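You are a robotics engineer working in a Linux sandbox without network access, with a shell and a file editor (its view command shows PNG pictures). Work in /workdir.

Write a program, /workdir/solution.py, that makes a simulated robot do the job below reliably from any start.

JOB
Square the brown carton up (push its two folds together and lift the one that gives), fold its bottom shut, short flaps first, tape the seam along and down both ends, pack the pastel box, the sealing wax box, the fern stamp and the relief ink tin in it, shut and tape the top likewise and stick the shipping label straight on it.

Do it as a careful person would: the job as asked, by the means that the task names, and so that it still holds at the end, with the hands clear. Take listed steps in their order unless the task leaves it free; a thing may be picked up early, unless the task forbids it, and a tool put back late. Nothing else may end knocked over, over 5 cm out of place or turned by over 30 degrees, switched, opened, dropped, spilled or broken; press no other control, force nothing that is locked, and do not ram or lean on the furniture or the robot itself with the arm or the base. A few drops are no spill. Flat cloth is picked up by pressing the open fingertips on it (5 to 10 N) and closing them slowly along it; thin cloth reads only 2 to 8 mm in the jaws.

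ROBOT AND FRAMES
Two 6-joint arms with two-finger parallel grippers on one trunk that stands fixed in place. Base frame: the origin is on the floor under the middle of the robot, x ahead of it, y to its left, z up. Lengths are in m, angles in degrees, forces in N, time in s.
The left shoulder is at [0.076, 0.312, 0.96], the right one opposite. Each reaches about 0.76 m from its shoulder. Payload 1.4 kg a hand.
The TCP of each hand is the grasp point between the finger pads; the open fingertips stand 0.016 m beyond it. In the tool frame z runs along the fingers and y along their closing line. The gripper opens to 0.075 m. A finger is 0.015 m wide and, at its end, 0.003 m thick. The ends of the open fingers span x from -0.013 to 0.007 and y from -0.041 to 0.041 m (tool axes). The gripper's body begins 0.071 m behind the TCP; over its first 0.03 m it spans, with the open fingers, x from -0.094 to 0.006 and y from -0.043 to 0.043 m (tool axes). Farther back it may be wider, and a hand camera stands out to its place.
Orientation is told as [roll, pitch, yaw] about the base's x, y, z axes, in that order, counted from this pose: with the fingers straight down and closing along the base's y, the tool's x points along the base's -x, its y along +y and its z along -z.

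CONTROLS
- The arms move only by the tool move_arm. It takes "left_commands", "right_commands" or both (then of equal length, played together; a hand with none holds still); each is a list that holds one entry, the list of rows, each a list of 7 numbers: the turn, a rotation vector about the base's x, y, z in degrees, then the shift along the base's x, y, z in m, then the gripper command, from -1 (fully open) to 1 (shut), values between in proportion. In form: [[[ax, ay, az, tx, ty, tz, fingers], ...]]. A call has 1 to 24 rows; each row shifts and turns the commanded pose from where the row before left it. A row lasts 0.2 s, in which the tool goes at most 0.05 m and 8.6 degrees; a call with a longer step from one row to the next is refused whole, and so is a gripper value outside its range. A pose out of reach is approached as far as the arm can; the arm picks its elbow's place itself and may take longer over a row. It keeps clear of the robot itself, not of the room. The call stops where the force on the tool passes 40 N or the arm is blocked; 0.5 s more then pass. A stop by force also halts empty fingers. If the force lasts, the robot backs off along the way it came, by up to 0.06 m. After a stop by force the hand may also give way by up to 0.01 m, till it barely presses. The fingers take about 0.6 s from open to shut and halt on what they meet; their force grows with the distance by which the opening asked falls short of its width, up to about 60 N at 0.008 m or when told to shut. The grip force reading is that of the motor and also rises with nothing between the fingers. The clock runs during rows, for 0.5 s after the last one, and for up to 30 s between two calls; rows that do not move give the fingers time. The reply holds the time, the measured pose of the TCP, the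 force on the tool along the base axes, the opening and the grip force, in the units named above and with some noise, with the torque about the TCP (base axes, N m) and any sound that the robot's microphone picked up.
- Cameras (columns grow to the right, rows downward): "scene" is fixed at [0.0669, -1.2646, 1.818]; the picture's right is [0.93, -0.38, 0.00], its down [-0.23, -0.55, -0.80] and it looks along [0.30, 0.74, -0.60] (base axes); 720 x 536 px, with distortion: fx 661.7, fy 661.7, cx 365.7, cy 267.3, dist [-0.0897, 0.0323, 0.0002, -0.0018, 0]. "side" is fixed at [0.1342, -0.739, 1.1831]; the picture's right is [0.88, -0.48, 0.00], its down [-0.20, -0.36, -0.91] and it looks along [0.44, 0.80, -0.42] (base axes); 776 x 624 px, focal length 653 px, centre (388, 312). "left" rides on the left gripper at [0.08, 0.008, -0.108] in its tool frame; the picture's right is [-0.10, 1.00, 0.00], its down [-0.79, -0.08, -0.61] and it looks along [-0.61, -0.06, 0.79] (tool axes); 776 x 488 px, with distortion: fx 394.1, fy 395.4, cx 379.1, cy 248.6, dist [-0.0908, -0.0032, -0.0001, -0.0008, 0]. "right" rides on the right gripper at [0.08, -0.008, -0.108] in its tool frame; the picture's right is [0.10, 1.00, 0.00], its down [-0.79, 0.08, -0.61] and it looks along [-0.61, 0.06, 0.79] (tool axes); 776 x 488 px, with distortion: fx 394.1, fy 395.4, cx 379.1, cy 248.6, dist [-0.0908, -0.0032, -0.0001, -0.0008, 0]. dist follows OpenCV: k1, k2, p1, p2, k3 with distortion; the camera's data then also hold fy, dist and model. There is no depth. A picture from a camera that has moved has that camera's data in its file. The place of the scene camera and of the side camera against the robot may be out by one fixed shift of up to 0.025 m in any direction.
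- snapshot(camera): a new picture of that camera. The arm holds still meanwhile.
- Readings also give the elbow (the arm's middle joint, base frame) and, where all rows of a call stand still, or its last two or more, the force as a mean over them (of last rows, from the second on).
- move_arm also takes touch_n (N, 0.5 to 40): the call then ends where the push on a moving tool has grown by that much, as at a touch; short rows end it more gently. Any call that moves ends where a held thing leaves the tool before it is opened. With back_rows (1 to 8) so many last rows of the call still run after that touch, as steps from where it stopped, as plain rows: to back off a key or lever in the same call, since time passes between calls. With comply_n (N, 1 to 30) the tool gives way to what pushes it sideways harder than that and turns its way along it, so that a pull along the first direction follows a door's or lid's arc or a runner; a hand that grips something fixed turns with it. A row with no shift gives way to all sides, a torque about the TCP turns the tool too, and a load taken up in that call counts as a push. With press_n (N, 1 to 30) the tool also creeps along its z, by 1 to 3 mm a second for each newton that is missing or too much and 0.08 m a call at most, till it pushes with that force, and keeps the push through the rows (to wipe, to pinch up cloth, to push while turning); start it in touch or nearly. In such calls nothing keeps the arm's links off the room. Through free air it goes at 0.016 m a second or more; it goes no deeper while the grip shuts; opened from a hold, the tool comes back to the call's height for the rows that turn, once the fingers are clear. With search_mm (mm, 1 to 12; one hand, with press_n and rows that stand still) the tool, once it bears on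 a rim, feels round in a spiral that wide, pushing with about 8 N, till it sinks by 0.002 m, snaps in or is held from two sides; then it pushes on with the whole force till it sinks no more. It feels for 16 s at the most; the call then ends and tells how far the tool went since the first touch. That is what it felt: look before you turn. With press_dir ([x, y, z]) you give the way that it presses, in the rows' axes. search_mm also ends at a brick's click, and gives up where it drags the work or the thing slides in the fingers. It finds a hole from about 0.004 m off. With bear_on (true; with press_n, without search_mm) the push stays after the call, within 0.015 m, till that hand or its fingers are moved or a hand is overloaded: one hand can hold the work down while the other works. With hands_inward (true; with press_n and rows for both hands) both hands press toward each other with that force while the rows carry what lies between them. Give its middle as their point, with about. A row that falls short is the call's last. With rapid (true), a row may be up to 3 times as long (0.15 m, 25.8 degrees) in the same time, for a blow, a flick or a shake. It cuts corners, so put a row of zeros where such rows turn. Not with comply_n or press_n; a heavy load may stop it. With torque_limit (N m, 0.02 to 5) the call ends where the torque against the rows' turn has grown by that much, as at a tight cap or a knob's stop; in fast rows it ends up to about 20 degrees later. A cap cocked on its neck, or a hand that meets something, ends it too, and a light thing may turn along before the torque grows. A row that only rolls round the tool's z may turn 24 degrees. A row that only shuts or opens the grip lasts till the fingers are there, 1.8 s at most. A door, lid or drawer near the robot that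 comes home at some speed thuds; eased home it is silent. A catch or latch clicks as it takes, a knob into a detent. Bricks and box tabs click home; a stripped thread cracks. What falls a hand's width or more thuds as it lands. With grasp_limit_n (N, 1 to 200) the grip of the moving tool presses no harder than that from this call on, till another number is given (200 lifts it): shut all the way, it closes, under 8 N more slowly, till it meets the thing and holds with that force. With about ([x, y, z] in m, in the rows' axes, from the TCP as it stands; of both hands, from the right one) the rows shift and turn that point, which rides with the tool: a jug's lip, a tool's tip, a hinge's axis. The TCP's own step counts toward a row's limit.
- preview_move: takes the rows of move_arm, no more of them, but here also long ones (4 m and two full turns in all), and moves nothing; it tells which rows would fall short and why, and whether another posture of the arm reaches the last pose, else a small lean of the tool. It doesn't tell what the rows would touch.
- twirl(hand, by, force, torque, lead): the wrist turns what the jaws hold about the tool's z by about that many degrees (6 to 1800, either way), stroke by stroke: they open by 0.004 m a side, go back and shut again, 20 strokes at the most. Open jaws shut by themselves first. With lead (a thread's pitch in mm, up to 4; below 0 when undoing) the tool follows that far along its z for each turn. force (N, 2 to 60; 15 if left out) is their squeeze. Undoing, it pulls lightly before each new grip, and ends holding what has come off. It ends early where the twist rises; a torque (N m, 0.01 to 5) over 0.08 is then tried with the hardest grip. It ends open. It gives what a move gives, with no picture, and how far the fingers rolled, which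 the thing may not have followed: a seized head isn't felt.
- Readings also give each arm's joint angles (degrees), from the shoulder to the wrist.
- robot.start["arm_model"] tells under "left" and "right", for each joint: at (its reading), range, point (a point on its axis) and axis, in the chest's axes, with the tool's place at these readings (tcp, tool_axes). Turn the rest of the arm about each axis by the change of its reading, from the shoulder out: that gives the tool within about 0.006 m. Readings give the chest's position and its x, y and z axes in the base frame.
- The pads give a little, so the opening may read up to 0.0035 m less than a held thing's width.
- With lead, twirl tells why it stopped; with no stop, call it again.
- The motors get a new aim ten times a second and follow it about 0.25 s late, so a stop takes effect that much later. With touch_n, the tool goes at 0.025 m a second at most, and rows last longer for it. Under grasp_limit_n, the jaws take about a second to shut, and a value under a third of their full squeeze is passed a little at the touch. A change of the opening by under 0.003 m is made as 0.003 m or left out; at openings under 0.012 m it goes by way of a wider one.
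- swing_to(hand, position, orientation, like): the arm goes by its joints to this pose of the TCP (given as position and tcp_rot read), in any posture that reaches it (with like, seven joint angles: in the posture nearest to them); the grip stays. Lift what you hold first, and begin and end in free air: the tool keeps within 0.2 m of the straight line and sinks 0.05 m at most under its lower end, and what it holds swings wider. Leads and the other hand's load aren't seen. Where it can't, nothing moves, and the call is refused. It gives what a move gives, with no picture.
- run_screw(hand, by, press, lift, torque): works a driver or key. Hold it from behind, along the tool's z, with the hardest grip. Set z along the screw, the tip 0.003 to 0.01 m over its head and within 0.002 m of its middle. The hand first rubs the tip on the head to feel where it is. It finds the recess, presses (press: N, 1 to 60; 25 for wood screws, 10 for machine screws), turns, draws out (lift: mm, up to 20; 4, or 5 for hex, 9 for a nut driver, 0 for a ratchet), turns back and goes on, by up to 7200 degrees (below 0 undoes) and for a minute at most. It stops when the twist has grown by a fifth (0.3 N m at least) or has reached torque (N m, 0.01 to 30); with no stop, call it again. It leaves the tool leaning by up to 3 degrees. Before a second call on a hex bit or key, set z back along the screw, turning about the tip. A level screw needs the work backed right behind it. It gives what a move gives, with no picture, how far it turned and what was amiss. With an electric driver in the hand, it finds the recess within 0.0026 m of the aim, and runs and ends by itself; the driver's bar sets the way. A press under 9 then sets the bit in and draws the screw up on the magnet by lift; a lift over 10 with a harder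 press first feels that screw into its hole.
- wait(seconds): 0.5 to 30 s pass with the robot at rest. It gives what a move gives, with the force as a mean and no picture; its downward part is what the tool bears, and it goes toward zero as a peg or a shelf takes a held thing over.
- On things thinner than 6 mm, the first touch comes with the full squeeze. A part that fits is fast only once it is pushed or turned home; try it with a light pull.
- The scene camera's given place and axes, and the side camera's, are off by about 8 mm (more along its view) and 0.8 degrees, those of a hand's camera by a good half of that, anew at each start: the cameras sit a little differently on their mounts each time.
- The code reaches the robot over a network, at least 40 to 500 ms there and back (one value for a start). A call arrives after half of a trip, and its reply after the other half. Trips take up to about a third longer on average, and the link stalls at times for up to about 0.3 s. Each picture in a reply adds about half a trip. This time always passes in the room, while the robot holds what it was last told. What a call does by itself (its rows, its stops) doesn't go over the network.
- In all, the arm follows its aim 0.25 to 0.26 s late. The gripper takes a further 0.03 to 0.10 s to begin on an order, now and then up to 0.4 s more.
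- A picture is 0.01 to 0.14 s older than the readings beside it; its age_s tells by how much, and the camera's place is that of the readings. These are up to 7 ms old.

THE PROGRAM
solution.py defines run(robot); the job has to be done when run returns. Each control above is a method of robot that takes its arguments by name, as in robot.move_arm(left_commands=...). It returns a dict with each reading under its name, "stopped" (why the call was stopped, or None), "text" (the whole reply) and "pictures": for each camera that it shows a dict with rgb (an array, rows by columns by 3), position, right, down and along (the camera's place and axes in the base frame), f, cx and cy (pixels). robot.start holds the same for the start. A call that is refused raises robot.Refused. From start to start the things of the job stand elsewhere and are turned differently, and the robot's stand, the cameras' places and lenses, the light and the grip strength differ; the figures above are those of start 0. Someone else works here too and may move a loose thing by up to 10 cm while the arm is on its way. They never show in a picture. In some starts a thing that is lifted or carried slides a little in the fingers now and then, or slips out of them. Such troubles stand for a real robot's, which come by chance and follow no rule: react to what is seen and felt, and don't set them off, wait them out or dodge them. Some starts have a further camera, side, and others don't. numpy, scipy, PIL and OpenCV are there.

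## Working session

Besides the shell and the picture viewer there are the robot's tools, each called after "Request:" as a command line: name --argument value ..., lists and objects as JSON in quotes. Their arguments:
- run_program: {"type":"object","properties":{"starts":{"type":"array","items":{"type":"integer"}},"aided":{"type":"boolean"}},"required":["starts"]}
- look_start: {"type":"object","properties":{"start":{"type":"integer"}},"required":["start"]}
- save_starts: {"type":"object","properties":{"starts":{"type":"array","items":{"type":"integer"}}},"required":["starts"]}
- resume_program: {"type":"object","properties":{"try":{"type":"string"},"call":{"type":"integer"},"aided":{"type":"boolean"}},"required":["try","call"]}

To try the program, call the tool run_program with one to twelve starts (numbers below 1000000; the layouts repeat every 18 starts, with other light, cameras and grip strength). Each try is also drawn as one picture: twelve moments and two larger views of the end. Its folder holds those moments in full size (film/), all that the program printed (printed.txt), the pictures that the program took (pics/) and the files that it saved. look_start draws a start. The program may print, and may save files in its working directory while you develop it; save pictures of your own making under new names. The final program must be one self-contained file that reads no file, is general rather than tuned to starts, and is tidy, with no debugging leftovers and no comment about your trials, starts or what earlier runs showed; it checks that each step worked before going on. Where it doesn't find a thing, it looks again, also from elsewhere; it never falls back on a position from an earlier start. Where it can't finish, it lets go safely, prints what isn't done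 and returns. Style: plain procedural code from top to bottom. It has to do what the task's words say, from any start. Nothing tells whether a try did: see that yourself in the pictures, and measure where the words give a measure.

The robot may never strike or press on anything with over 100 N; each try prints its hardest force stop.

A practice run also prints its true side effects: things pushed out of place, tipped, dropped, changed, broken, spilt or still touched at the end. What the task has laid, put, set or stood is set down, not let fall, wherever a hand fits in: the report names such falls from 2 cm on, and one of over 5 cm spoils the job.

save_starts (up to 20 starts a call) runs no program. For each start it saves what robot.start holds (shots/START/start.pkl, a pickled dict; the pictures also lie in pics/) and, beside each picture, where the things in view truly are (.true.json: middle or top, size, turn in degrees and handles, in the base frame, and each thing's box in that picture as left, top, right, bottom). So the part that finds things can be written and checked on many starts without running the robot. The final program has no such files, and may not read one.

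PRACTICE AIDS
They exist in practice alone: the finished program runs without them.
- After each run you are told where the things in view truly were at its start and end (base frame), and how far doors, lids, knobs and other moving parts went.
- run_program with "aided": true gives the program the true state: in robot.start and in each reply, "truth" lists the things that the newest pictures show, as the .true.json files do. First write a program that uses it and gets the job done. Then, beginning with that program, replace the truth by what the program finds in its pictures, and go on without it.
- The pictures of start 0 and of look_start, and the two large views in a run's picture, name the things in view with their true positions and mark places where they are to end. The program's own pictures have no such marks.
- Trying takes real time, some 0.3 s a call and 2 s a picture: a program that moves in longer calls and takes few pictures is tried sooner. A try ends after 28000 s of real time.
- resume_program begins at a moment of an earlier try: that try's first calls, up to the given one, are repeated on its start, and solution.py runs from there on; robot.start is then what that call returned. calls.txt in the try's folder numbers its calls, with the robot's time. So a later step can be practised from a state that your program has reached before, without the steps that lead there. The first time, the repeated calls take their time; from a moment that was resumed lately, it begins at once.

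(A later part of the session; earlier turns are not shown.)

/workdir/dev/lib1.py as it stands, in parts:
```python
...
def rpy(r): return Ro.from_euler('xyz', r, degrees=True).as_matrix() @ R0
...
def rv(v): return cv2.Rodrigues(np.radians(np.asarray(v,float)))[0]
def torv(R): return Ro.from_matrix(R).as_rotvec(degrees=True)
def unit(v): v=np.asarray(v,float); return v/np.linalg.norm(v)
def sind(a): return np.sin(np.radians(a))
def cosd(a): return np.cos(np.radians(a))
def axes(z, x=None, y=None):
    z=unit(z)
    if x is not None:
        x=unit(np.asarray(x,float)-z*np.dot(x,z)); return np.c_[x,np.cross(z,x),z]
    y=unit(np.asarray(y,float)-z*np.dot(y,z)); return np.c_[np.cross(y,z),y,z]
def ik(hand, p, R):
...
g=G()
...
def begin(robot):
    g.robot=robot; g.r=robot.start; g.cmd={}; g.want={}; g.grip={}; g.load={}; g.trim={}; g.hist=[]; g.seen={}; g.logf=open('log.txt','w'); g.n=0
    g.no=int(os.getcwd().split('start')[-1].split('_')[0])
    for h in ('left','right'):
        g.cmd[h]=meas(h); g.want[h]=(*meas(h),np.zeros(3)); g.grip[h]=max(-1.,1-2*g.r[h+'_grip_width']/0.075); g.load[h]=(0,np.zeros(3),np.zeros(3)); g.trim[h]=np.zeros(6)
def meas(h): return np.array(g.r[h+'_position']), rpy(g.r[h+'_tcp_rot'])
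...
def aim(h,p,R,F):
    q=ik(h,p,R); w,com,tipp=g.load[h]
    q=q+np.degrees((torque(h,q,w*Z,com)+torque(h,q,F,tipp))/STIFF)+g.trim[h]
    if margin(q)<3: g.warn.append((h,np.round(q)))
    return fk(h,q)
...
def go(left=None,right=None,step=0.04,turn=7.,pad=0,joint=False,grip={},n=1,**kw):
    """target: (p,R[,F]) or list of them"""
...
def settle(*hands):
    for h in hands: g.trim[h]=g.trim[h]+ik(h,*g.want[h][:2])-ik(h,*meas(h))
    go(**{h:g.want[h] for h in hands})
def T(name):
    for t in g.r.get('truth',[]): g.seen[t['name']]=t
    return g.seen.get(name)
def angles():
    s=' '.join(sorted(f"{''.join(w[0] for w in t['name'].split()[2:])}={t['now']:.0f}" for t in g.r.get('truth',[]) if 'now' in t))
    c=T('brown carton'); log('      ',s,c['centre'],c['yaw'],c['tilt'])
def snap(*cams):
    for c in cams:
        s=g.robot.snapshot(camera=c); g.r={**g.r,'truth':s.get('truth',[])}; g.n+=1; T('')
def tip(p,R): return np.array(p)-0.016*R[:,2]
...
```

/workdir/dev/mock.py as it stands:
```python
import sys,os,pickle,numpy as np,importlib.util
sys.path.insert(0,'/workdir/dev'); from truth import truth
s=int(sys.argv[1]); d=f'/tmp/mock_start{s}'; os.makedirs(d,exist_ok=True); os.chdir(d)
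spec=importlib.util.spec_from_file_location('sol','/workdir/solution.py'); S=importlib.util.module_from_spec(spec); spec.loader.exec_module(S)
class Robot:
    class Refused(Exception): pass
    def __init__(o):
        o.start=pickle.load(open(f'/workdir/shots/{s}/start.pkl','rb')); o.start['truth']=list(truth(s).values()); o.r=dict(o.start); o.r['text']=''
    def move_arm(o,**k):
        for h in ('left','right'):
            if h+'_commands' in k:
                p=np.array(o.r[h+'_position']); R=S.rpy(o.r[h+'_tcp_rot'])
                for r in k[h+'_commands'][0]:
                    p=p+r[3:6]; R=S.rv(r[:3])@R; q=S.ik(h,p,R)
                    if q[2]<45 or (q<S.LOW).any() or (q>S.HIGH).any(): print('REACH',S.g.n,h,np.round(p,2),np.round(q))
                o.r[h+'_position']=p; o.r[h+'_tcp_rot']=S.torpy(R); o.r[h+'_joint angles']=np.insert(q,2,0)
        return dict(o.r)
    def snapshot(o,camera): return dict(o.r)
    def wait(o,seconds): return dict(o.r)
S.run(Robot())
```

View /workdir/view/b.jpg

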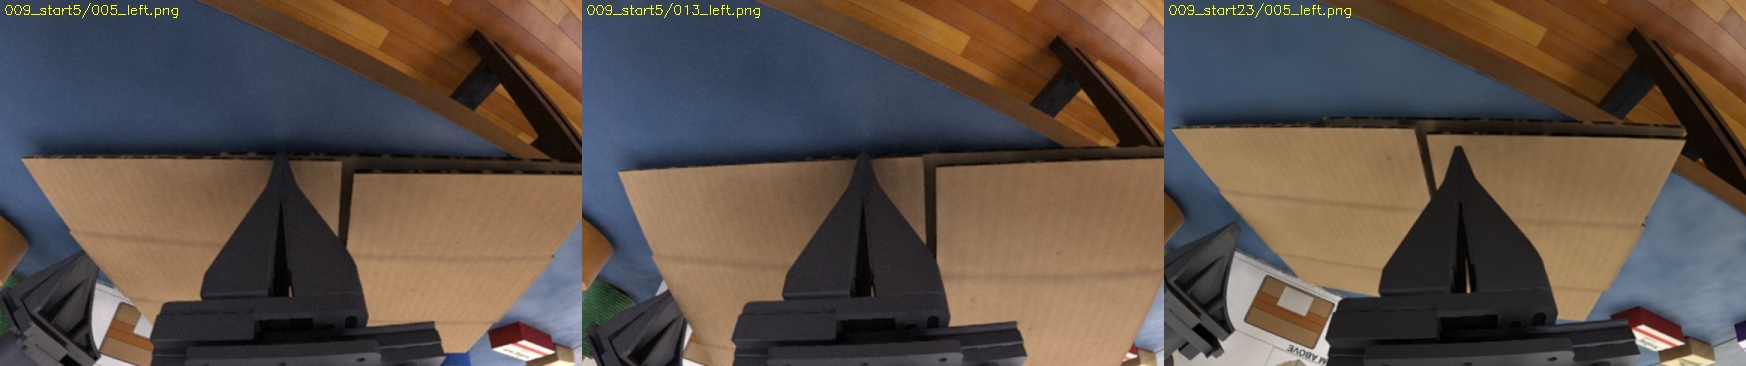

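```bash
cd /workdir; cat > dev/e9.py <<'E'
def carton():
    c=T('brown carton'); a=np.radians(c['yaw']); u=np.array([np.cos(a),np.sin(a),0]); v=np.cross(Z,u); o=np.array(c['centre']); o[2]=0.72
    return o-0.105*u,o+0.105*u,u,v
def rw(): return [t for t in g.r['truth'] if t['name'] in ('brown carton right wall','brown carton left wall')][0]['now']
def arc(B,u,th,r=0.14): return B+r*cosd(th)*u+(0.0035+r*sind(th))*Z
def run(robot):
    begin(robot)
    for h in g.load: g.load[h]=(0,np.zeros(3),np.array([0,0,0.014]))
    A,B,u,v=carton()
    RR=rv(u*5)@axes(-Z*cosd(22)-u*sind(22),y=-u)
    RL=axes(-Z*cosd(42)+v*sind(42)+0.15*u,y=v)
    E=A+0.165*u-0.12*v
    pl=tip(E-0.015*v,RL); pr=tip(B-0.015*u+0.02*v+0.012*Z,RR)
    go(left=[(pl+0.14*Z,RL),(pl+0.02*Z,RL)],right=[(pr+0.10*Z,RR),(pr+0.02*Z,RR)],grip={'left':1,'right':1})
    go(left=(pl-0.004*Z,RL,-3*Z),right=(pr-0.004*Z,RR,-10*Z),step=0.006); angles()
    dz=meas('left')[0][2]-pl[2]; E=E+dz*Z
    go(left=(tip(E-0.012*v+0.008*Z,RL),RL)); settle('left'); settle('left')
    go(left=(tip(E+0.012*v+0.007*Z,RL),RL,2*v),step=0.005); angles(); snap('left','scene')
    for a in (20,45,70):
        go(left=(tip(E+0.07*v-0.058*cosd(a)*v+(0.008+0.058*sind(a))*Z,RL),RL,1*v),step=0.008); angles()
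    g.trim['left']*=0
    pl=tip(E+0.04*v+0.003*Z,RL)
    go(left=(pl+0.015*Z,RL),step=0.01); angles()
    go(left=(pl-0.004*Z,RL,-14*Z),step=0.006); angles(); snap('left','scene')
    A,B,u,v=carton(); B=B-0.03*v
    pr=tip(B+0.16*u,RR)
    go(right=[(g.want['right'][0]+0.03*Z,RR),(pr+0.04*Z,RR),(pr+0.01*Z,RR),(pr-0.006*Z,RR)],step=0.015)
    go(right=(tip(B+0.135*u-0.003*Z,RR),RR,-5*u),step=0.006); angles()
    for th in (8,16,24,35):
        go(right=(tip(arc(B,u,th,0.135)-0.009*Z,RR),RR,-6*u+2*Z),step=0.004); angles()
    snap('left','right','scene')
    p=g.want['right'][0]
    go(right=(p+0.05*u-0.02*Z,RR),step=0.01); angles()
    go(left=[(pl+0.015*Z,RL),(pl+0.04*Z-0.06*v,RL),(pl+0.16*Z-0.08*v,RL)],step=0.02); angles(); snap('scene')
    A,B,u,v=carton(); th0=rw()
    if th0<4: return
    RL=axes(-Z*cosd(25)+u*sind(25),y=-u); pl=tip(A-0.012*u,RL)
    go(left=[(pl+0.18*Z-0.02*u,RL),(pl+0.02*Z,RL)]); go(left=(pl-0.006*Z,RL,-7*Z),step=0.008)
    go(right=(tip(arc(B,u,th0)+0.015*u-0.011*Z,RR),RR),step=0.015)
    go(right=(tip(arc(B,u,th0)-0.015*u-0.011*Z,RR),RR,-4*u),step=0.008); angles()
    A,B,u,v=carton()
    for th in (0,5,10,18,30,45,60,75,90,100,110):
        if th<th0: continue
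        f=15 if rw()<14 else 7 if rw()<25 else 3
        P=arc(B,u,th); d=unit(A-P)
        go(right=(tip(P-0.015*Z,RR),RR,f*d),step=0.006); angles()
        if th in (45,110): snap('right','scene')
    snap('side','left','scene')
    go(right=(g.want['right'][0]+0.12*u,RR),step=0.015); angles()
    g.r=g.robot.wait(seconds=3); angles()
    go(left=(pl+0.03*Z-0.04*u,RL)); angles(); snap('scene','side')
E
cat dev/lib1.py dev/e9.py > solution.py; for s in 0; do python3 dev/mock.py $s | head -8; done; grep '#[1-6] l' /tmp/mock_start0/log.txt | cut -c1-170
```

```text
 #1 l p=[ 0.383 -0.065  0.752] e=[-0. -0. -0.] [ 0. -0.  0.] F=[-0. -0.  0.] q=[ 58.  46. 112. -18. 106. -55.] w=0.075
 #2 l p=[ 0.373 -0.053  0.711] e=[-11.  11. -17.] [ 2.5  3.  -0.3] F=[-0. -0.  0.] q=[ 58.  51. 112. -20. 105. -54.] w=0.075
 #3 l p=[ 0.386 -0.066  0.719] e=[0. 0. 0.] [ 0. -0.  0.] F=[-0. -0.  0.] q=[ 58.  52. 111. -23. 106. -55.] w=0.075
 #4 l p=[ 0.386 -0.066  0.719] e=[ 0. -0.  0.] [ 0. -0. -0.] F=[-0. -0.  0.] q=[ 58.  52. 111. -23. 106. -55.] w=0.075
 #5 l p=[ 0.386 -0.066  0.719] e=[-0.  0.  0.] [-0.  0.  0.] F=[-0. -0.  0.] q=[ 58.  52. 111. -23. 106. -55.] w=0.075
 #6 l p=[ 0.418 -0.08   0.728] e=[ 9. -5. 10.] [-1.7 -2.   0.4] F=[-0. -0.  0.] q=[ 55.  54. 104. -22. 105. -57.] w=0.075
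```

Request:
run_program --starts '[0]' --aided true

```text
start 0: the program ran to its end; ended at 49 s after 27 calls; force stops 0; side effects: none; picture: runs/010_start0/film.png
truly, at the start (base frame, m): brown carton middle [0.54, -0.063, 0.722], turned -111.0 degrees; pastel box middle [0.405, 0.252, 0.731], turned -26.0 degrees; brown carton inside top [0.498, -0.047, 0.793], turned -111.0 degrees; sealing wax box middle [0.414, 0.148, 0.73], turned -4.0 degrees; fern stamp middle [0.572, 0.229, 0.732], turned -149.0 degrees; relief ink tin middle [0.535, 0.124, 0.737], turned 62.0 degrees; shipping label middle [0.703, 0.185, 0.795], turned -78.0 degrees; brown carton back bottom flap middle [0.409, -0.163, 0.731], turned to 0.0 degrees (shut 90.0, open 0.0); brown carton front bottom flap middle [0.459, -0.032, 0.722], turned to 0.0 degrees (shut 90.0, open 0.0); brown carton right bottom flap middle [0.4, -0.197, 0.724], turned to -0.0 degrees (shut 90.0, open 0.0); brown carton left bottom flap middle [0.476, -0.001, 0.728], turned to 0.0 degrees (shut 90.0, open 0.0); brown carton back wall middle [0.489, -0.194, 0.731], turned to 178.0 degrees (shut 90.0, open 0.0); brown carton right wall middle [0.477, -0.227, 0.724], turned to 2.0 degrees (shut 90.0, open 0.0); brown carton left wall middle [0.553, -0.031, 0.728], turned to 2.0 degrees (shut 90.0, open 0.0); brown carton back top flap middle [0.57, -0.225, 0.731], turned to 0.0 degrees (shut 90.0, open 0.0); brown carton right top flap middle [0.554, -0.256, 0.724], turned to -0.0 degrees (shut 90.0, open 0.0)
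truly, at the end (base frame, m): brown carton middle [0.541, -0.062, 0.722], turned -111.0 degrees; pastel box middle [0.405, 0.252, 0.731], turned -26.0 degrees; brown carton inside top [0.5, -0.046, 0.794], turned -111.0 degrees; sealing wax box middle [0.414, 0.148, 0.73], turned -4.0 degrees; fern stamp middle [0.572, 0.229, 0.732], turned -149.0 degrees; relief ink tin middle [0.535, 0.124, 0.737], turned 62.0 degrees; shipping label middle [0.703, 0.185, 0.795], turned -78.0 degrees; brown carton right wall middle [0.479, -0.225, 0.724], turned to 2.0 degrees (shut 90.0, open 0.0); brown carton right bottom flap middle [0.402, -0.196, 0.724], turned to -0.1 degrees (shut 90.0, open 0.0); brown carton back wall middle [0.492, -0.192, 0.731], turned to 178.0 degrees (shut 90.0, open 0.0); brown carton back bottom flap middle [0.411, -0.162, 0.73], turned to 0.6 degrees (shut 90.0, open 0.0); brown carton right top flap middle [0.556, -0.255, 0.724], turned to -0.1 degrees (shut 90.0, open 0.0); brown carton back top flap middle [0.572, -0.223, 0.73], turned to 0.1 degrees (shut 90.0, open 0.0); brown carton front bottom flap middle [0.461, -0.031, 0.722], turned to 1.1 degrees (shut 90.0, open 0.0); brown carton left bottom flap middle [0.477, 0.001, 0.729], turned to -0.7 degrees (shut 90.0, open 0.0); red tape gun middle [0.587, -0.409, 0.749], turned 7.0 degrees
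truly, parts that move: brown carton back bottom flap turns from 90 (shut) to 0 (open) degrees: 0 at the start, 0 to 0.7 on the way, 0.6 at the end; brown carton front bottom flap turns from 90 (shut) to 0 (open) degrees: 0 at the start, 0 to 1.1 on the way, 1.1 at the end; brown carton right bottom flap turns from 90 (shut) to 0 (open) degrees: -0 at the start, -0.2 to -0 on the way, -0.1 at the end; brown carton left bottom flap turns from 90 (shut) to 0 (open) degrees: 0 at the start, -0.7 to 0 on the way, -0.7 at the end; brown carton back wall turns from 90 (shut) to 0 (open) degrees: 178 at the start, 178 to 178 on the way, 178 at the end; brown carton right wall turns from 90 (shut) to 0 (open) degrees: 2 at the start, 2 to 2 on the way, 2 at the end; brown carton left wall turns from 90 (shut) to 0 (open) degrees: 2 at the start, 2 to 2 on the way, 2 at the end; brown carton back top flap turns from 90 (shut) to 0 (open) degrees: 0 at the start, 0 to 0.1 on the way, 0.1 at the end
```

```bash
cd /workdir; d=$(ls -d runs/*_start0 | tail -1); dev/lg2 $d/log.txt 125; ls $d/pics/*.png | xargs -n1 basename | tr '\n' ' '
```

```text
 #1 l p=[385 -065 759] e=[2 -1 8] [-0.6 -0.3 0.9] F=[0 0 1]
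 #1 r p=[527 -158 774] e=[4 1 8] [-0.2 -0.5 -0.1] F=[0 1 2]
 #2 l p=[382 -0.06 743] e=[-1 4 16] [0.5 -0.6 1.1] F=[-7 7 13]
 #2 r p=[514 -165 746] e=[-9 -5 3] [-2 2.1 -0.3] F=[-4 -0 13]
 bw=178 rw=2 [0.54, -063, 722] -111.0 0
 #3 l p=[384 -0.06 746] e=[-2 5 -5] [1 -0.8 0.9] F=[-2 1 -0]
 #4 l p=[384 -064 747] e=[-2 2 -5] [0.2 1 -0.2] F=[0 0 -3]
 #5 l p=[386 -066 751] e=[-0 -0 -0] [-0.2 0.5 -0.2] F=[-1 -0 -2]
 #6 l p=[0.42 -086 776] e=[11 -11 26] [-3.3 -2.5 0.2] F=[-2 2 2]
 bw=178 rw=2 [0.54, -063, 722] -111.0 0
 #9 l p=[416 -079 775] e=[4 -4 4] [-1.1 -0.9 -0.1] F=[0 0 -2]
 bw=178 rw=2 [0.54, -063, 722] -111.0 0
 #10 l p=[429 -084 795] e=[5 -4 3] [-1.3 -1.1 -0.1] F=[-1 0 -3]
 bw=178 rw=2 [0.54, -063, 722] -111.0 0
 #11 l p=[0.45 -093 819] e=[6 -5 13] [-2 -1.5 -0.1] F=[-1 1 -2]
 bw=178 rw=2 [0.54, -063, 722] -111.0 0
 #12 l p=[438 -085 0.77 ] e=[3 -1 9] [-0.4 -0.3 -0.1] F=[-1 0 1]
 rw=2 [0.54, -063, 722] -111.0 0
 #13 l p=[0.43 -0.08 0.75] e=[-5 4 8] [1.6 0.2 0.5] F=[-5 3 22]
 bbf=1 rw=2 [0.54, -063, 722] -111.0 0
 #16 r p=[416 -305 736] e=[2 -0 7] [-0.6 -0.1 -0.1] F=[0 0 5]
 #17 r p=[422 -284 738] e=[-0 -3 6] [0.7 -0.4 -0.2] F=[-5 -6 3]
 bbf=1 rw=2 [0.54, -063, 722] -111.0 0
 #18 r p=[425 -283 744] e=[2 -3 -4] [-0.4 -0.5 -0.2] F=[-0 -7 -5]
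 bbf=1 bw=178 fbf=1 lw=2 rw=2 [542, -062, 723] -111.0 1
 #19 r p=[435 -254 774] e=[10 23 8] [5.1 -2.6 1.4] F=[1 -0 -4]
 bbf=1 bw=178 fbf=1 lbf=-1 lw=2 rw=2 [542, -062, 722] -111.0 0
 #20 r p=[437 -248 792] e=[10 23 8] [5.3 -2.6 1.2] F=[-0 0 -2]
 bbf=1 bw=178 fbf=1 lbf=-1 lw=2 rw=2 [542, -062, 722] -111.0 0
 #21 r p=[444 -235 816] e=[12 23 9] [5.7 -2.6 1.3] F=[-1 -0 -2]
 bbf=1 bw=178 fbf=1 lbf=-1 lw=2 rw=2 [542, -062, 722] -111.0 0
 #25 r p=[419 -303 793] e=[6 2 6] [0.3 -1.3 0.1] F=[0 0 1]
 bbf=1 bw=178 fbf=1 lbf=-1 lw=2 rw=2 [542, -062, 722] -111.0 0
 #26 l p=[359 -052 897] e=[-1 3 -9] [0.9 0.5 -0.3] F=[1 1 -3]
 bbf=1 bw=178 fbf=1 lbf=-1 rw=2 [541, -062, 722] -111.0 0
000_left.png 000_right.png 000_scene.png 000_side.png 009_left.png 010_scene.png 017_left.png 018_scene.png 027_left.png 028_right.png 030_scene.png 034_scene.png 
```

```bash
cd /workdir; python3 - <<'E'
import pickle,glob,sys; exec(open('dev/lib1.py').read())
rows=[]
for f in sorted(glob.glob('runs/*/hist.pkl')):
    H=pickle.load(open(f,'rb'))
    for i,(r,cmd,load) in enumerate(H):
        if r['stopped']: continue
        for h in cmd:
            p=np.array(r[h+'_position']); R=rpy(r[h+'_tcp_rot']); c,C=cmd[h]
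            dq=ik(h,c,C)-np.delete(r[h+'_joint angles'],2)
            rows.append((np.linalg.norm(p-c),np.linalg.norm(torv(C@R.T)),np.linalg.norm(r[h+'_wrist_force']),f[5:-9],i,h,np.round(dq)))
rows=[r for r in rows if '007_start28' not in r[3]]
for r in sorted(rows,key=lambda r:-r[0])[:8]: print('%.3f %.1f %.0f'%r[:3],*r[3:])
print()
for r in sorted(rows,key=lambda r:-r[1])[:5]: print('%.3f %.1f %.0f'%r[:3],*r[3:])
# offsets at blocked rows
u=np.array([cosd(-85),sind(-85),0]); g.load={h:(0,np.zeros(3),np.array([0,0,0.01])) for h in('left','right')}; g.trim={h:np.zeros(6) for h in g.load}; g.warn=[]
for h,P,s,lean in (('left',[.469,-.011,.737],1,20),('left',[.469,-.007,.737],1,30),('right',[.499,-.36,.735],-1,20),('right',[.499,-.358,.735],-1,10)):
    R=rv(u*10)@axes(-Z*cosd(lean)+s*u*sind(lean),y=-u)
    for f in (14,20,26):
        c,C=aim(h,np.array(P),R,s*f*u); print(h,lean,f,'%.3f %.1f'%(np.linalg.norm(c-P),np.linalg.norm(torv(C@R.T))),np.round(ik(h,c,C)-ik(h,np.array(P),R)))
E
grep -h "TEXT" runs/006_start10/log.txt runs/006_start46/log.txt | cut -c1-330 | head -8; head -c 1500 runs/006_start10/calls.txt
```

```text
0.125 29.4 25 005_start5 14 right [  6.   4.   3.  16. -14.   3.]
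0.120 19.3 21 010_start0 17 left [-1.  7.  3.  9. -7.  2.]
0.120 19.3 21 010_start0 14 left [-1.  7.  3.  9. -7.  2.]
0.120 19.3 21 010_start0 15 left [-1.  7.  3.  9. -7.  2.]
0.120 19.1 20 010_start0 13 left [-1.  7.  3.  9. -7.  2.]
0.120 19.3 21 010_start0 16 left [-1.  7.  3.  9. -7.  2.]
0.120 18.7 23 010_start0 10 left [-1.  7.  3.  9. -6.  2.]
0.120 18.9 22 010_start0 11 left [-1.  7.  3.  9. -6.  2.]

0.125 29.4 25 005_start5 14 right [  6.   4.   3.  16. -14.   3.]
0.096 23.1 5 007_start10 14 left [  6.   8.  -1. -18. -17.  -1.]
0.097 23.1 4 007_start10 15 left [  6.   8.  -1. -18. -17.  -1.]
0.097 23.1 5 007_start10 16 left [  6.   8.  -1. -18. -17.  -1.]
0.097 23.1 4 007_start10 17 left [  6.   8.  -1. -18. -17.  -1.]
left 20 14 0.097 18.3 [  4.  -1.  -2. -11. -10.   3.]
left 20 20 0.138 26.1 [  5.  -2.  -3. -16. -14.   5.]
left 20 26 0.178 34.0 [  7.  -3.  -4. -21. -19.   6.]
left 30 14 0.086 16.2 [  4.  -1.  -2. -10.  -9.   3.]
left 30 20 0.122 23.2 [  5.  -2.  -3. -14. -13.   4.]
left 30 26 0.158 30.2 [  7.  -2.  -4. -18. -17.   6.]
right 20 14 0.081 16.2 [  4.   1.   1.   6. -13.   3.]
right 20 20 0.113 23.2 [  6.   1.   2.   9. -18.   5.]
right 20 26 0.145 30.0 [  8.   1.   2.  12. -24.   6.]
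right 10 14 0.081 16.1 [  4.   1.   1.   5. -14.   3.]
right 10 20 0.115 23.0 [  6.   1.   1.   8. -19.   5.]
right 10 26 0.147 29.9 [  8.   1.   2.  10. -25.   6.]
   TEXT ['stops so far: 1', 'stopped in row 4 (left hand): the arm was blocked; the commanded pose is now the measured one']
   TEXT ['stops so far: 2', 'stopped in row 7 (left hand): the arm was blocked (hand on something outside); the commanded pose is now the measured one']
   TEXT ['stops so far: 3', 'stopped in row 8 (right hand): the arm was blocked (hand on something outside); the commanded pose is now the measured one']
   TEXT ['stops so far: 4, the hardest at 40 N', 'stopped in row 5 (left hand): the force on the tool passed its limit at 40 N (the readings are from after the stop); the commanded pose is now the measured one']
   TEXT ['stops so far: 5, the hardest at 40 N', 'stopped in row 5 (left hand): the arm was blocked; the commanded pose is now the measured one']
   TEXT ['stops so far: 5, the hardest at 40 N']
   TEXT ['stops so far: 5, the hardest at 40 N']
   TEXT ['stops so far: 5, the hardest at 40 N']
1 2.5 s move_arm
2 4.2 s move_arm
3 6.2 s move_arm
4 8.6 s move_arm
5 10.3 s move_arm
6 12.1 s move_arm
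7 14.4 s move_arm
8 17.2 s move_arm
9 20.0 s move_arm
10 20.5 s snapshot
11 21.1 s snapshot
12 21.8 s snapshot
13 24.1 s move_arm
14 26.4 s move_arm
15 28.6 s move_arm
16 30.0 s move_arm
17 31.6 s move_arm
18 33.3 s move_arm
```

```bash
cd /workdir; ls; ls dev runs
```

```text
dev
pics
runs
shots
solution.py
start0
view
dev:
cam.py
e1.py
e2.py
e3.py
e4.py
e5.py
e6.py
e7.py
e8.py
e9.py
lg
lg2
lib0.py
lib1.py
mock.py
sheet.py
truecam.py
truth.py

runs:
002_start0
003_start10
003_start6
004_start11
004_start29
004_start6
005_start0
005_start12
005_start5
006_start10
006_start12
006_start28
006_start46
007_start10
007_start28
007_start46
008_start23
008_start5
009_start23
009_start5
010_start0
```

```bash
cd /workdir; cat dev/lib1.py; cat dev/e9.py
```

```text
import numpy as np, cv2, pickle, os, sys, time
from scipy.spatial.transform import Rotation as Ro
np.set_printoptions(precision=3, suppress=True, linewidth=170)
X,Y,Z=np.eye(3)
R0 = np.diag([-1., 1., -1.])
STIFF=np.array([80,80,80,10,10,10.])
LOW=np.array([-148,-88,2,-88,2,-118.]); HIGH=np.array([173,118,175,88,178,118.])
def rpy(r): return Ro.from_euler('xyz', r, degrees=True).as_matrix() @ R0
def torpy(R): return Ro.from_matrix(R @ R0).as_euler('xyz', degrees=True)
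def rv(v): return cv2.Rodrigues(np.radians(np.asarray(v,float)))[0]
def torv(R): return Ro.from_matrix(R).as_rotvec(degrees=True)
def unit(v): v=np.asarray(v,float); return v/np.linalg.norm(v)
def sind(a): return np.sin(np.radians(a))
def cosd(a): return np.cos(np.radians(a))
def axes(z, x=None, y=None):
    z=unit(z)
    if x is not None:
        x=unit(np.asarray(x,float)-z*np.dot(x,z)); return np.c_[x,np.cross(z,x),z]
    y=unit(np.asarray(y,float)-z*np.dot(y,z)); return np.c_[np.cross(y,z),y,z]
def ik(hand, p, R):
    s = 1 if hand=='right' else -1
    W = p - 0.1664*R[:,2] - 0.044*R[:,0] - np.array([0.06, -0.3*s, 0.96])
    az = np.arctan2(W[1], W[0])
    e = np.array([np.cos(az), np.sin(az), 0]); n = np.array([-e[1], e[0], 0])
    z = R[:,2]
    sw = np.arcsin(np.clip(z@n,-1,1))
    pitch = np.arctan2(-z[2], z@e)
    u = np.cos(pitch)*e - np.sin(pitch)*Z
    dn = -np.sin(pitch)*e - np.cos(pitch)*Z
    roll = np.arctan2(R[:,1]@-dn, R[:,0]@dn)
    V = W - 0.074*u - 0.02*e
    r, h = V@e, V[2]; d = np.hypot(r,h); a, b = 0.264, np.hypot(.245,.06)
    c = (d*d-a*a-b*b)/(2*a*b)
    el = np.arccos(np.clip(c,-1,1))
    q2 = np.arctan2(r,h) - np.arctan2(b*np.sin(el), a+b*np.cos(el))
    q3 = el + np.arctan2(.06,.245)
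    q4 = pitch - q2 - (q3-np.pi/2)
    return np.degrees([s*az, q2, q3, q4, np.pi/2 - s*sw, s*roll])
def chain(hand,q):
    s = 1 if hand=='right' else -1
    p=np.array([0.06,-0.3*s,0.96]); R=np.eye(3); P=[]; A=[]
    for ax,ang,link in ((s*Z,q[0],[.02,0,0]),(Y,q[1],[0,0,.264]),(Y,q[2]-90,[.245,0,.06]),(Y,q[3],[.074,0,0]),(-s*Z,q[4]-90,[0,0,0]),(s*X,q[5],[.1664,0,-.044])):
        P.append(p); A.append(R@ax); R=R@rv(ax*ang); p=p+R@link
    return p, R@np.array([[0,0,1],[0,1,0],[-1,0,0.]]), np.array(P), np.array(A)
def fk(hand,q): return chain(hand,q)[:2]
def torque(hand,q,F,at):
    p,R,P,A=chain(hand,q); return np.cross(A,p+R@at-P)@F
def margin(q): return min((q-LOW).min(),(HIGH-q).min(),q[2]-35)
class G: pass
g=G()
def log(*a): print(*a,file=g.logf,flush=True)
def begin(robot):
    g.robot=robot; g.r=robot.start; g.cmd={}; g.want={}; g.grip={}; g.load={}; g.trim={}; g.hist=[]; g.seen={}; g.logf=open('log.txt','w'); g.n=0
    g.no=int(os.getcwd().split('start')[-1].split('_')[0])
    for h in ('left','right'):
        g.cmd[h]=meas(h); g.want[h]=(*meas(h),np.zeros(3)); g.grip[h]=max(-1.,1-2*g.r[h+'_grip_width']/0.075); g.load[h]=(0,np.zeros(3),np.zeros(3)); g.trim[h]=np.zeros(6)
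def meas(h): return np.array(g.r[h+'_position']), rpy(g.r[h+'_tcp_rot'])
def joints(h): return np.delete(g.r[h+'_joint angles'],2)
def aim(h,p,R,F):
    q=ik(h,p,R); w,com,tipp=g.load[h]
    q=q+np.degrees((torque(h,q,w*Z,com)+torque(h,q,F,tipp))/STIFF)+g.trim[h]
    if margin(q)<3: g.warn.append((h,np.round(q)))
    return fk(h,q)
def show(h,tag=''):
    p,R=meas(h); c,C,F=g.want[h]
    log(f"{tag} #{g.n} {h[0]} p={p} e={np.round((p-c)*1000)} {np.round(torv(R@C.T),1)} F={np.round(g.r[h+'_wrist_force'])} q={np.round(joints(h))} w={g.r[h+'_grip_width']}"+(f" STOP {g.r['stopped']}" if g.r['stopped'] else ''))
def send(poses,grips,**kw):
    """poses: hand -> list of commanded poses"""
    n=len(next(iter(poses.values()))); rows={h:[] for h in poses}
    last={h:g.cmd[h] for h in poses}
    for i in range(n):
        D={h:(torv(poses[h][i][1]@last[h][1].T),poses[h][i][0]-last[h][0]) for h in poses}
        k=max(1,*[int(np.ceil(max(np.linalg.norm(d[0])/8.4,np.linalg.norm(d[1])/0.048))) for d in D.values()])
        for h in poses:
            rows[h]+=[[float(x) for x in (*(D[h][0]/k),*(D[h][1]/k),grips[h])]]*k; last[h]=poses[h][i]
    for i in range(0,len(rows[h]),24):
        g.r=g.robot.move_arm(**{h+'_commands':[rows[h][i:i+24]] for h in rows},**kw); g.n+=1
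        extra=[l for l in g.r['text'].split('\n') if not l.startswith(('t:','left_','right_','chest','left joints allow','right joints allow'))]
        if extra: log('   TEXT',extra)
        if g.r['stopped']: break
    for h in poses:
        g.grip[h]=grips[h]; g.cmd[h]=meas(h) if g.r['stopped'] else last[h]
    g.hist.append(({k:v for k,v in g.r.items() if k not in('pictures','text')},dict(g.cmd),dict(g.load)))
    pickle.dump(g.hist,open('hist.pkl','wb'))
def go(left=None,right=None,step=0.04,turn=7.,pad=0,joint=False,grip={},n=1,**kw):
    """target: (p,R[,F]) or list of them"""
    T={h:(t if isinstance(t,list) else [t]) for h,t in (('left',left),('right',right)) if t is not None}
    for h in grip: T.setdefault(h,[g.want[h]]*max([1]+[len(t) for t in T.values()]))
    poses={h:[] for h in T}; g.warn=[]
    for i in range(len(next(iter(T.values())))):
        E={}; k=n
        for h in T:
            t=T[h][i]; w=g.want[h]
            E[h]=(w[0] if t[0] is None else np.array(t[0],float), w[1] if t[1] is None else t[1], np.array(t[2],float) if len(t)>2 else np.zeros(3))
            k=max(k,int(np.ceil(max(np.linalg.norm(torv(E[h][1]@w[1].T))/turn,np.linalg.norm(E[h][0]-w[0])/step)-1e-6)))
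        for h in T:
            w=g.want[h]; e=E[h]; d=torv(e[1]@w[1].T); qa,qb=ik(h,*w[:2]),ik(h,*e[:2])
            for s in np.arange(1,k+1)/k:
                p,R=fk(h,qa+s*(qb-qa)) if joint else (w[0]+s*(e[0]-w[0]),rv(d*s)@w[1])
                poses[h].append(aim(h,p,R,w[2]+s*(e[2]-w[2])))
            g.want[h]=e
    for h in T: poses[h]+=[poses[h][-1]]*pad
    if g.warn: log('   WARN',g.warn[0],g.warn[-1])
    send(poses,{h:grip.get(h,g.grip[h]) for h in T},**kw)
    for h in T: show(h)
def settle(*hands):
    for h in hands: g.trim[h]=g.trim[h]+ik(h,*g.want[h][:2])-ik(h,*meas(h))
    go(**{h:g.want[h] for h in hands})
def T(name):
    for t in g.r.get('truth',[]): g.seen[t['name']]=t
    return g.seen.get(name)
def angles():
    s=' '.join(sorted(f"{''.join(w[0] for w in t['name'].split()[2:])}={t['now']:.0f}" for t in g.r.get('truth',[]) if 'now' in t))
    c=T('brown carton'); log('      ',s,c['centre'],c['yaw'],c['tilt'])
def snap(*cams):
    for c in cams:
        s=g.robot.snapshot(camera=c); g.r={**g.r,'truth':s.get('truth',[])}; g.n+=1; T('')
def tip(p,R): return np.array(p)-0.016*R[:,2]
def look(eye,target,off=24,roll=0):
    d=unit(np.array(target,float)-eye); y=unit(np.cross(Z,d)); y=rv(d*roll)@y; z=rv(y*off)@d; R=axes(z,y=y)
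    return np.array(eye)-R@[0.08,0,-0.108],R
def best(h,cands,need=12):
    sc=[min(margin(ik(h,*c[:2])),need) for c in cands]; return cands[int(np.argmax(sc))]
def carton():
    c=T('brown carton'); a=np.radians(c['yaw']); u=np.array([np.cos(a),np.sin(a),0]); v=np.cross(Z,u); o=np.array(c['centre']); o[2]=0.72
    return o-0.105*u,o+0.105*u,u,v
def rw(): return [t for t in g.r['truth'] if t['name'] in ('brown carton right wall','brown carton left wall')][0]['now']
def arc(B,u,th,r=0.14): return B+r*cosd(th)*u+(0.0035+r*sind(th))*Z
def run(robot):
    begin(robot)
    for h in g.load: g.load[h]=(0,np.zeros(3),np.array([0,0,0.014]))
    A,B,u,v=carton()
    RR=rv(u*5)@axes(-Z*cosd(22)-u*sind(22),y=-u)
    RL=axes(-Z*cosd(42)+v*sind(42)+0.15*u,y=v)
    E=A+0.165*u-0.12*v
    pl=tip(E-0.015*v,RL); pr=tip(B-0.015*u+0.02*v+0.012*Z,RR)
    go(left=[(pl+0.14*Z,RL),(pl+0.02*Z,RL)],right=[(pr+0.10*Z,RR),(pr+0.02*Z,RR)],grip={'left':1,'right':1})
    go(left=(pl-0.004*Z,RL,-3*Z),right=(pr-0.004*Z,RR,-10*Z),step=0.006); angles()
    dz=meas('left')[0][2]-pl[2]; E=E+dz*Z
    go(left=(tip(E-0.012*v+0.008*Z,RL),RL)); settle('left'); settle('left')
    go(left=(tip(E+0.012*v+0.007*Z,RL),RL,2*v),step=0.005); angles(); snap('left','scene')
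    for a in (20,45,70):
        go(left=(tip(E+0.07*v-0.058*cosd(a)*v+(0.008+0.058*sind(a))*Z,RL),RL,1*v),step=0.008); angles()
    g.trim['left']*=0
    pl=tip(E+0.04*v+0.003*Z,RL)
    go(left=(pl+0.015*Z,RL),step=0.01); angles()
    go(left=(pl-0.004*Z,RL,-14*Z),step=0.006); angles(); snap('left','scene')
    A,B,u,v=carton(); B=B-0.03*v
    pr=tip(B+0.16*u,RR)
    go(right=[(g.want['right'][0]+0.03*Z,RR),(pr+0.04*Z,RR),(pr+0.01*Z,RR),(pr-0.006*Z,RR)],step=0.015)
    go(right=(tip(B+0.135*u-0.003*Z,RR),RR,-5*u),step=0.006); angles()
    for th in (8,16,24,35):
        go(right=(tip(arc(B,u,th,0.135)-0.009*Z,RR),RR,-6*u+2*Z),step=0.004); angles()
    snap('left','right','scene')
    p=g.want['right'][0]
    go(right=(p+0.05*u-0.02*Z,RR),step=0.01); angles()
    go(left=[(pl+0.015*Z,RL),(pl+0.04*Z-0.06*v,RL),(pl+0.16*Z-0.08*v,RL)],step=0.02); angles(); snap('scene')
    A,B,u,v=carton(); th0=rw()
    if th0<4: return
    RL=axes(-Z*cosd(25)+u*sind(25),y=-u); pl=tip(A-0.012*u,RL)
    go(left=[(pl+0.18*Z-0.02*u,RL),(pl+0.02*Z,RL)]); go(left=(pl-0.006*Z,RL,-7*Z),step=0.008)
    go(right=(tip(arc(B,u,th0)+0.015*u-0.011*Z,RR),RR),step=0.015)
    go(right=(tip(arc(B,u,th0)-0.015*u-0.011*Z,RR),RR,-4*u),step=0.008); angles()
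    A,B,u,v=carton()
    for th in (0,5,10,18,30,45,60,75,90,100,110):
        if th<th0: continue
        f=15 if rw()<14 else 7 if rw()<25 else 3
        P=arc(B,u,th); d=unit(A-P)
        go(right=(tip(P-0.015*Z,RR),RR,f*d),step=0.006); angles()
        if th in (45,110): snap('right','scene')
    snap('side','left','scene')
    go(right=(g.want['right'][0]+0.12*u,RR),step=0.015); angles()
    g.r=g.robot.wait(seconds=3); angles()
    go(left=(pl+0.03*Z-0.04*u,RL)); angles(); snap('scene','side')
```

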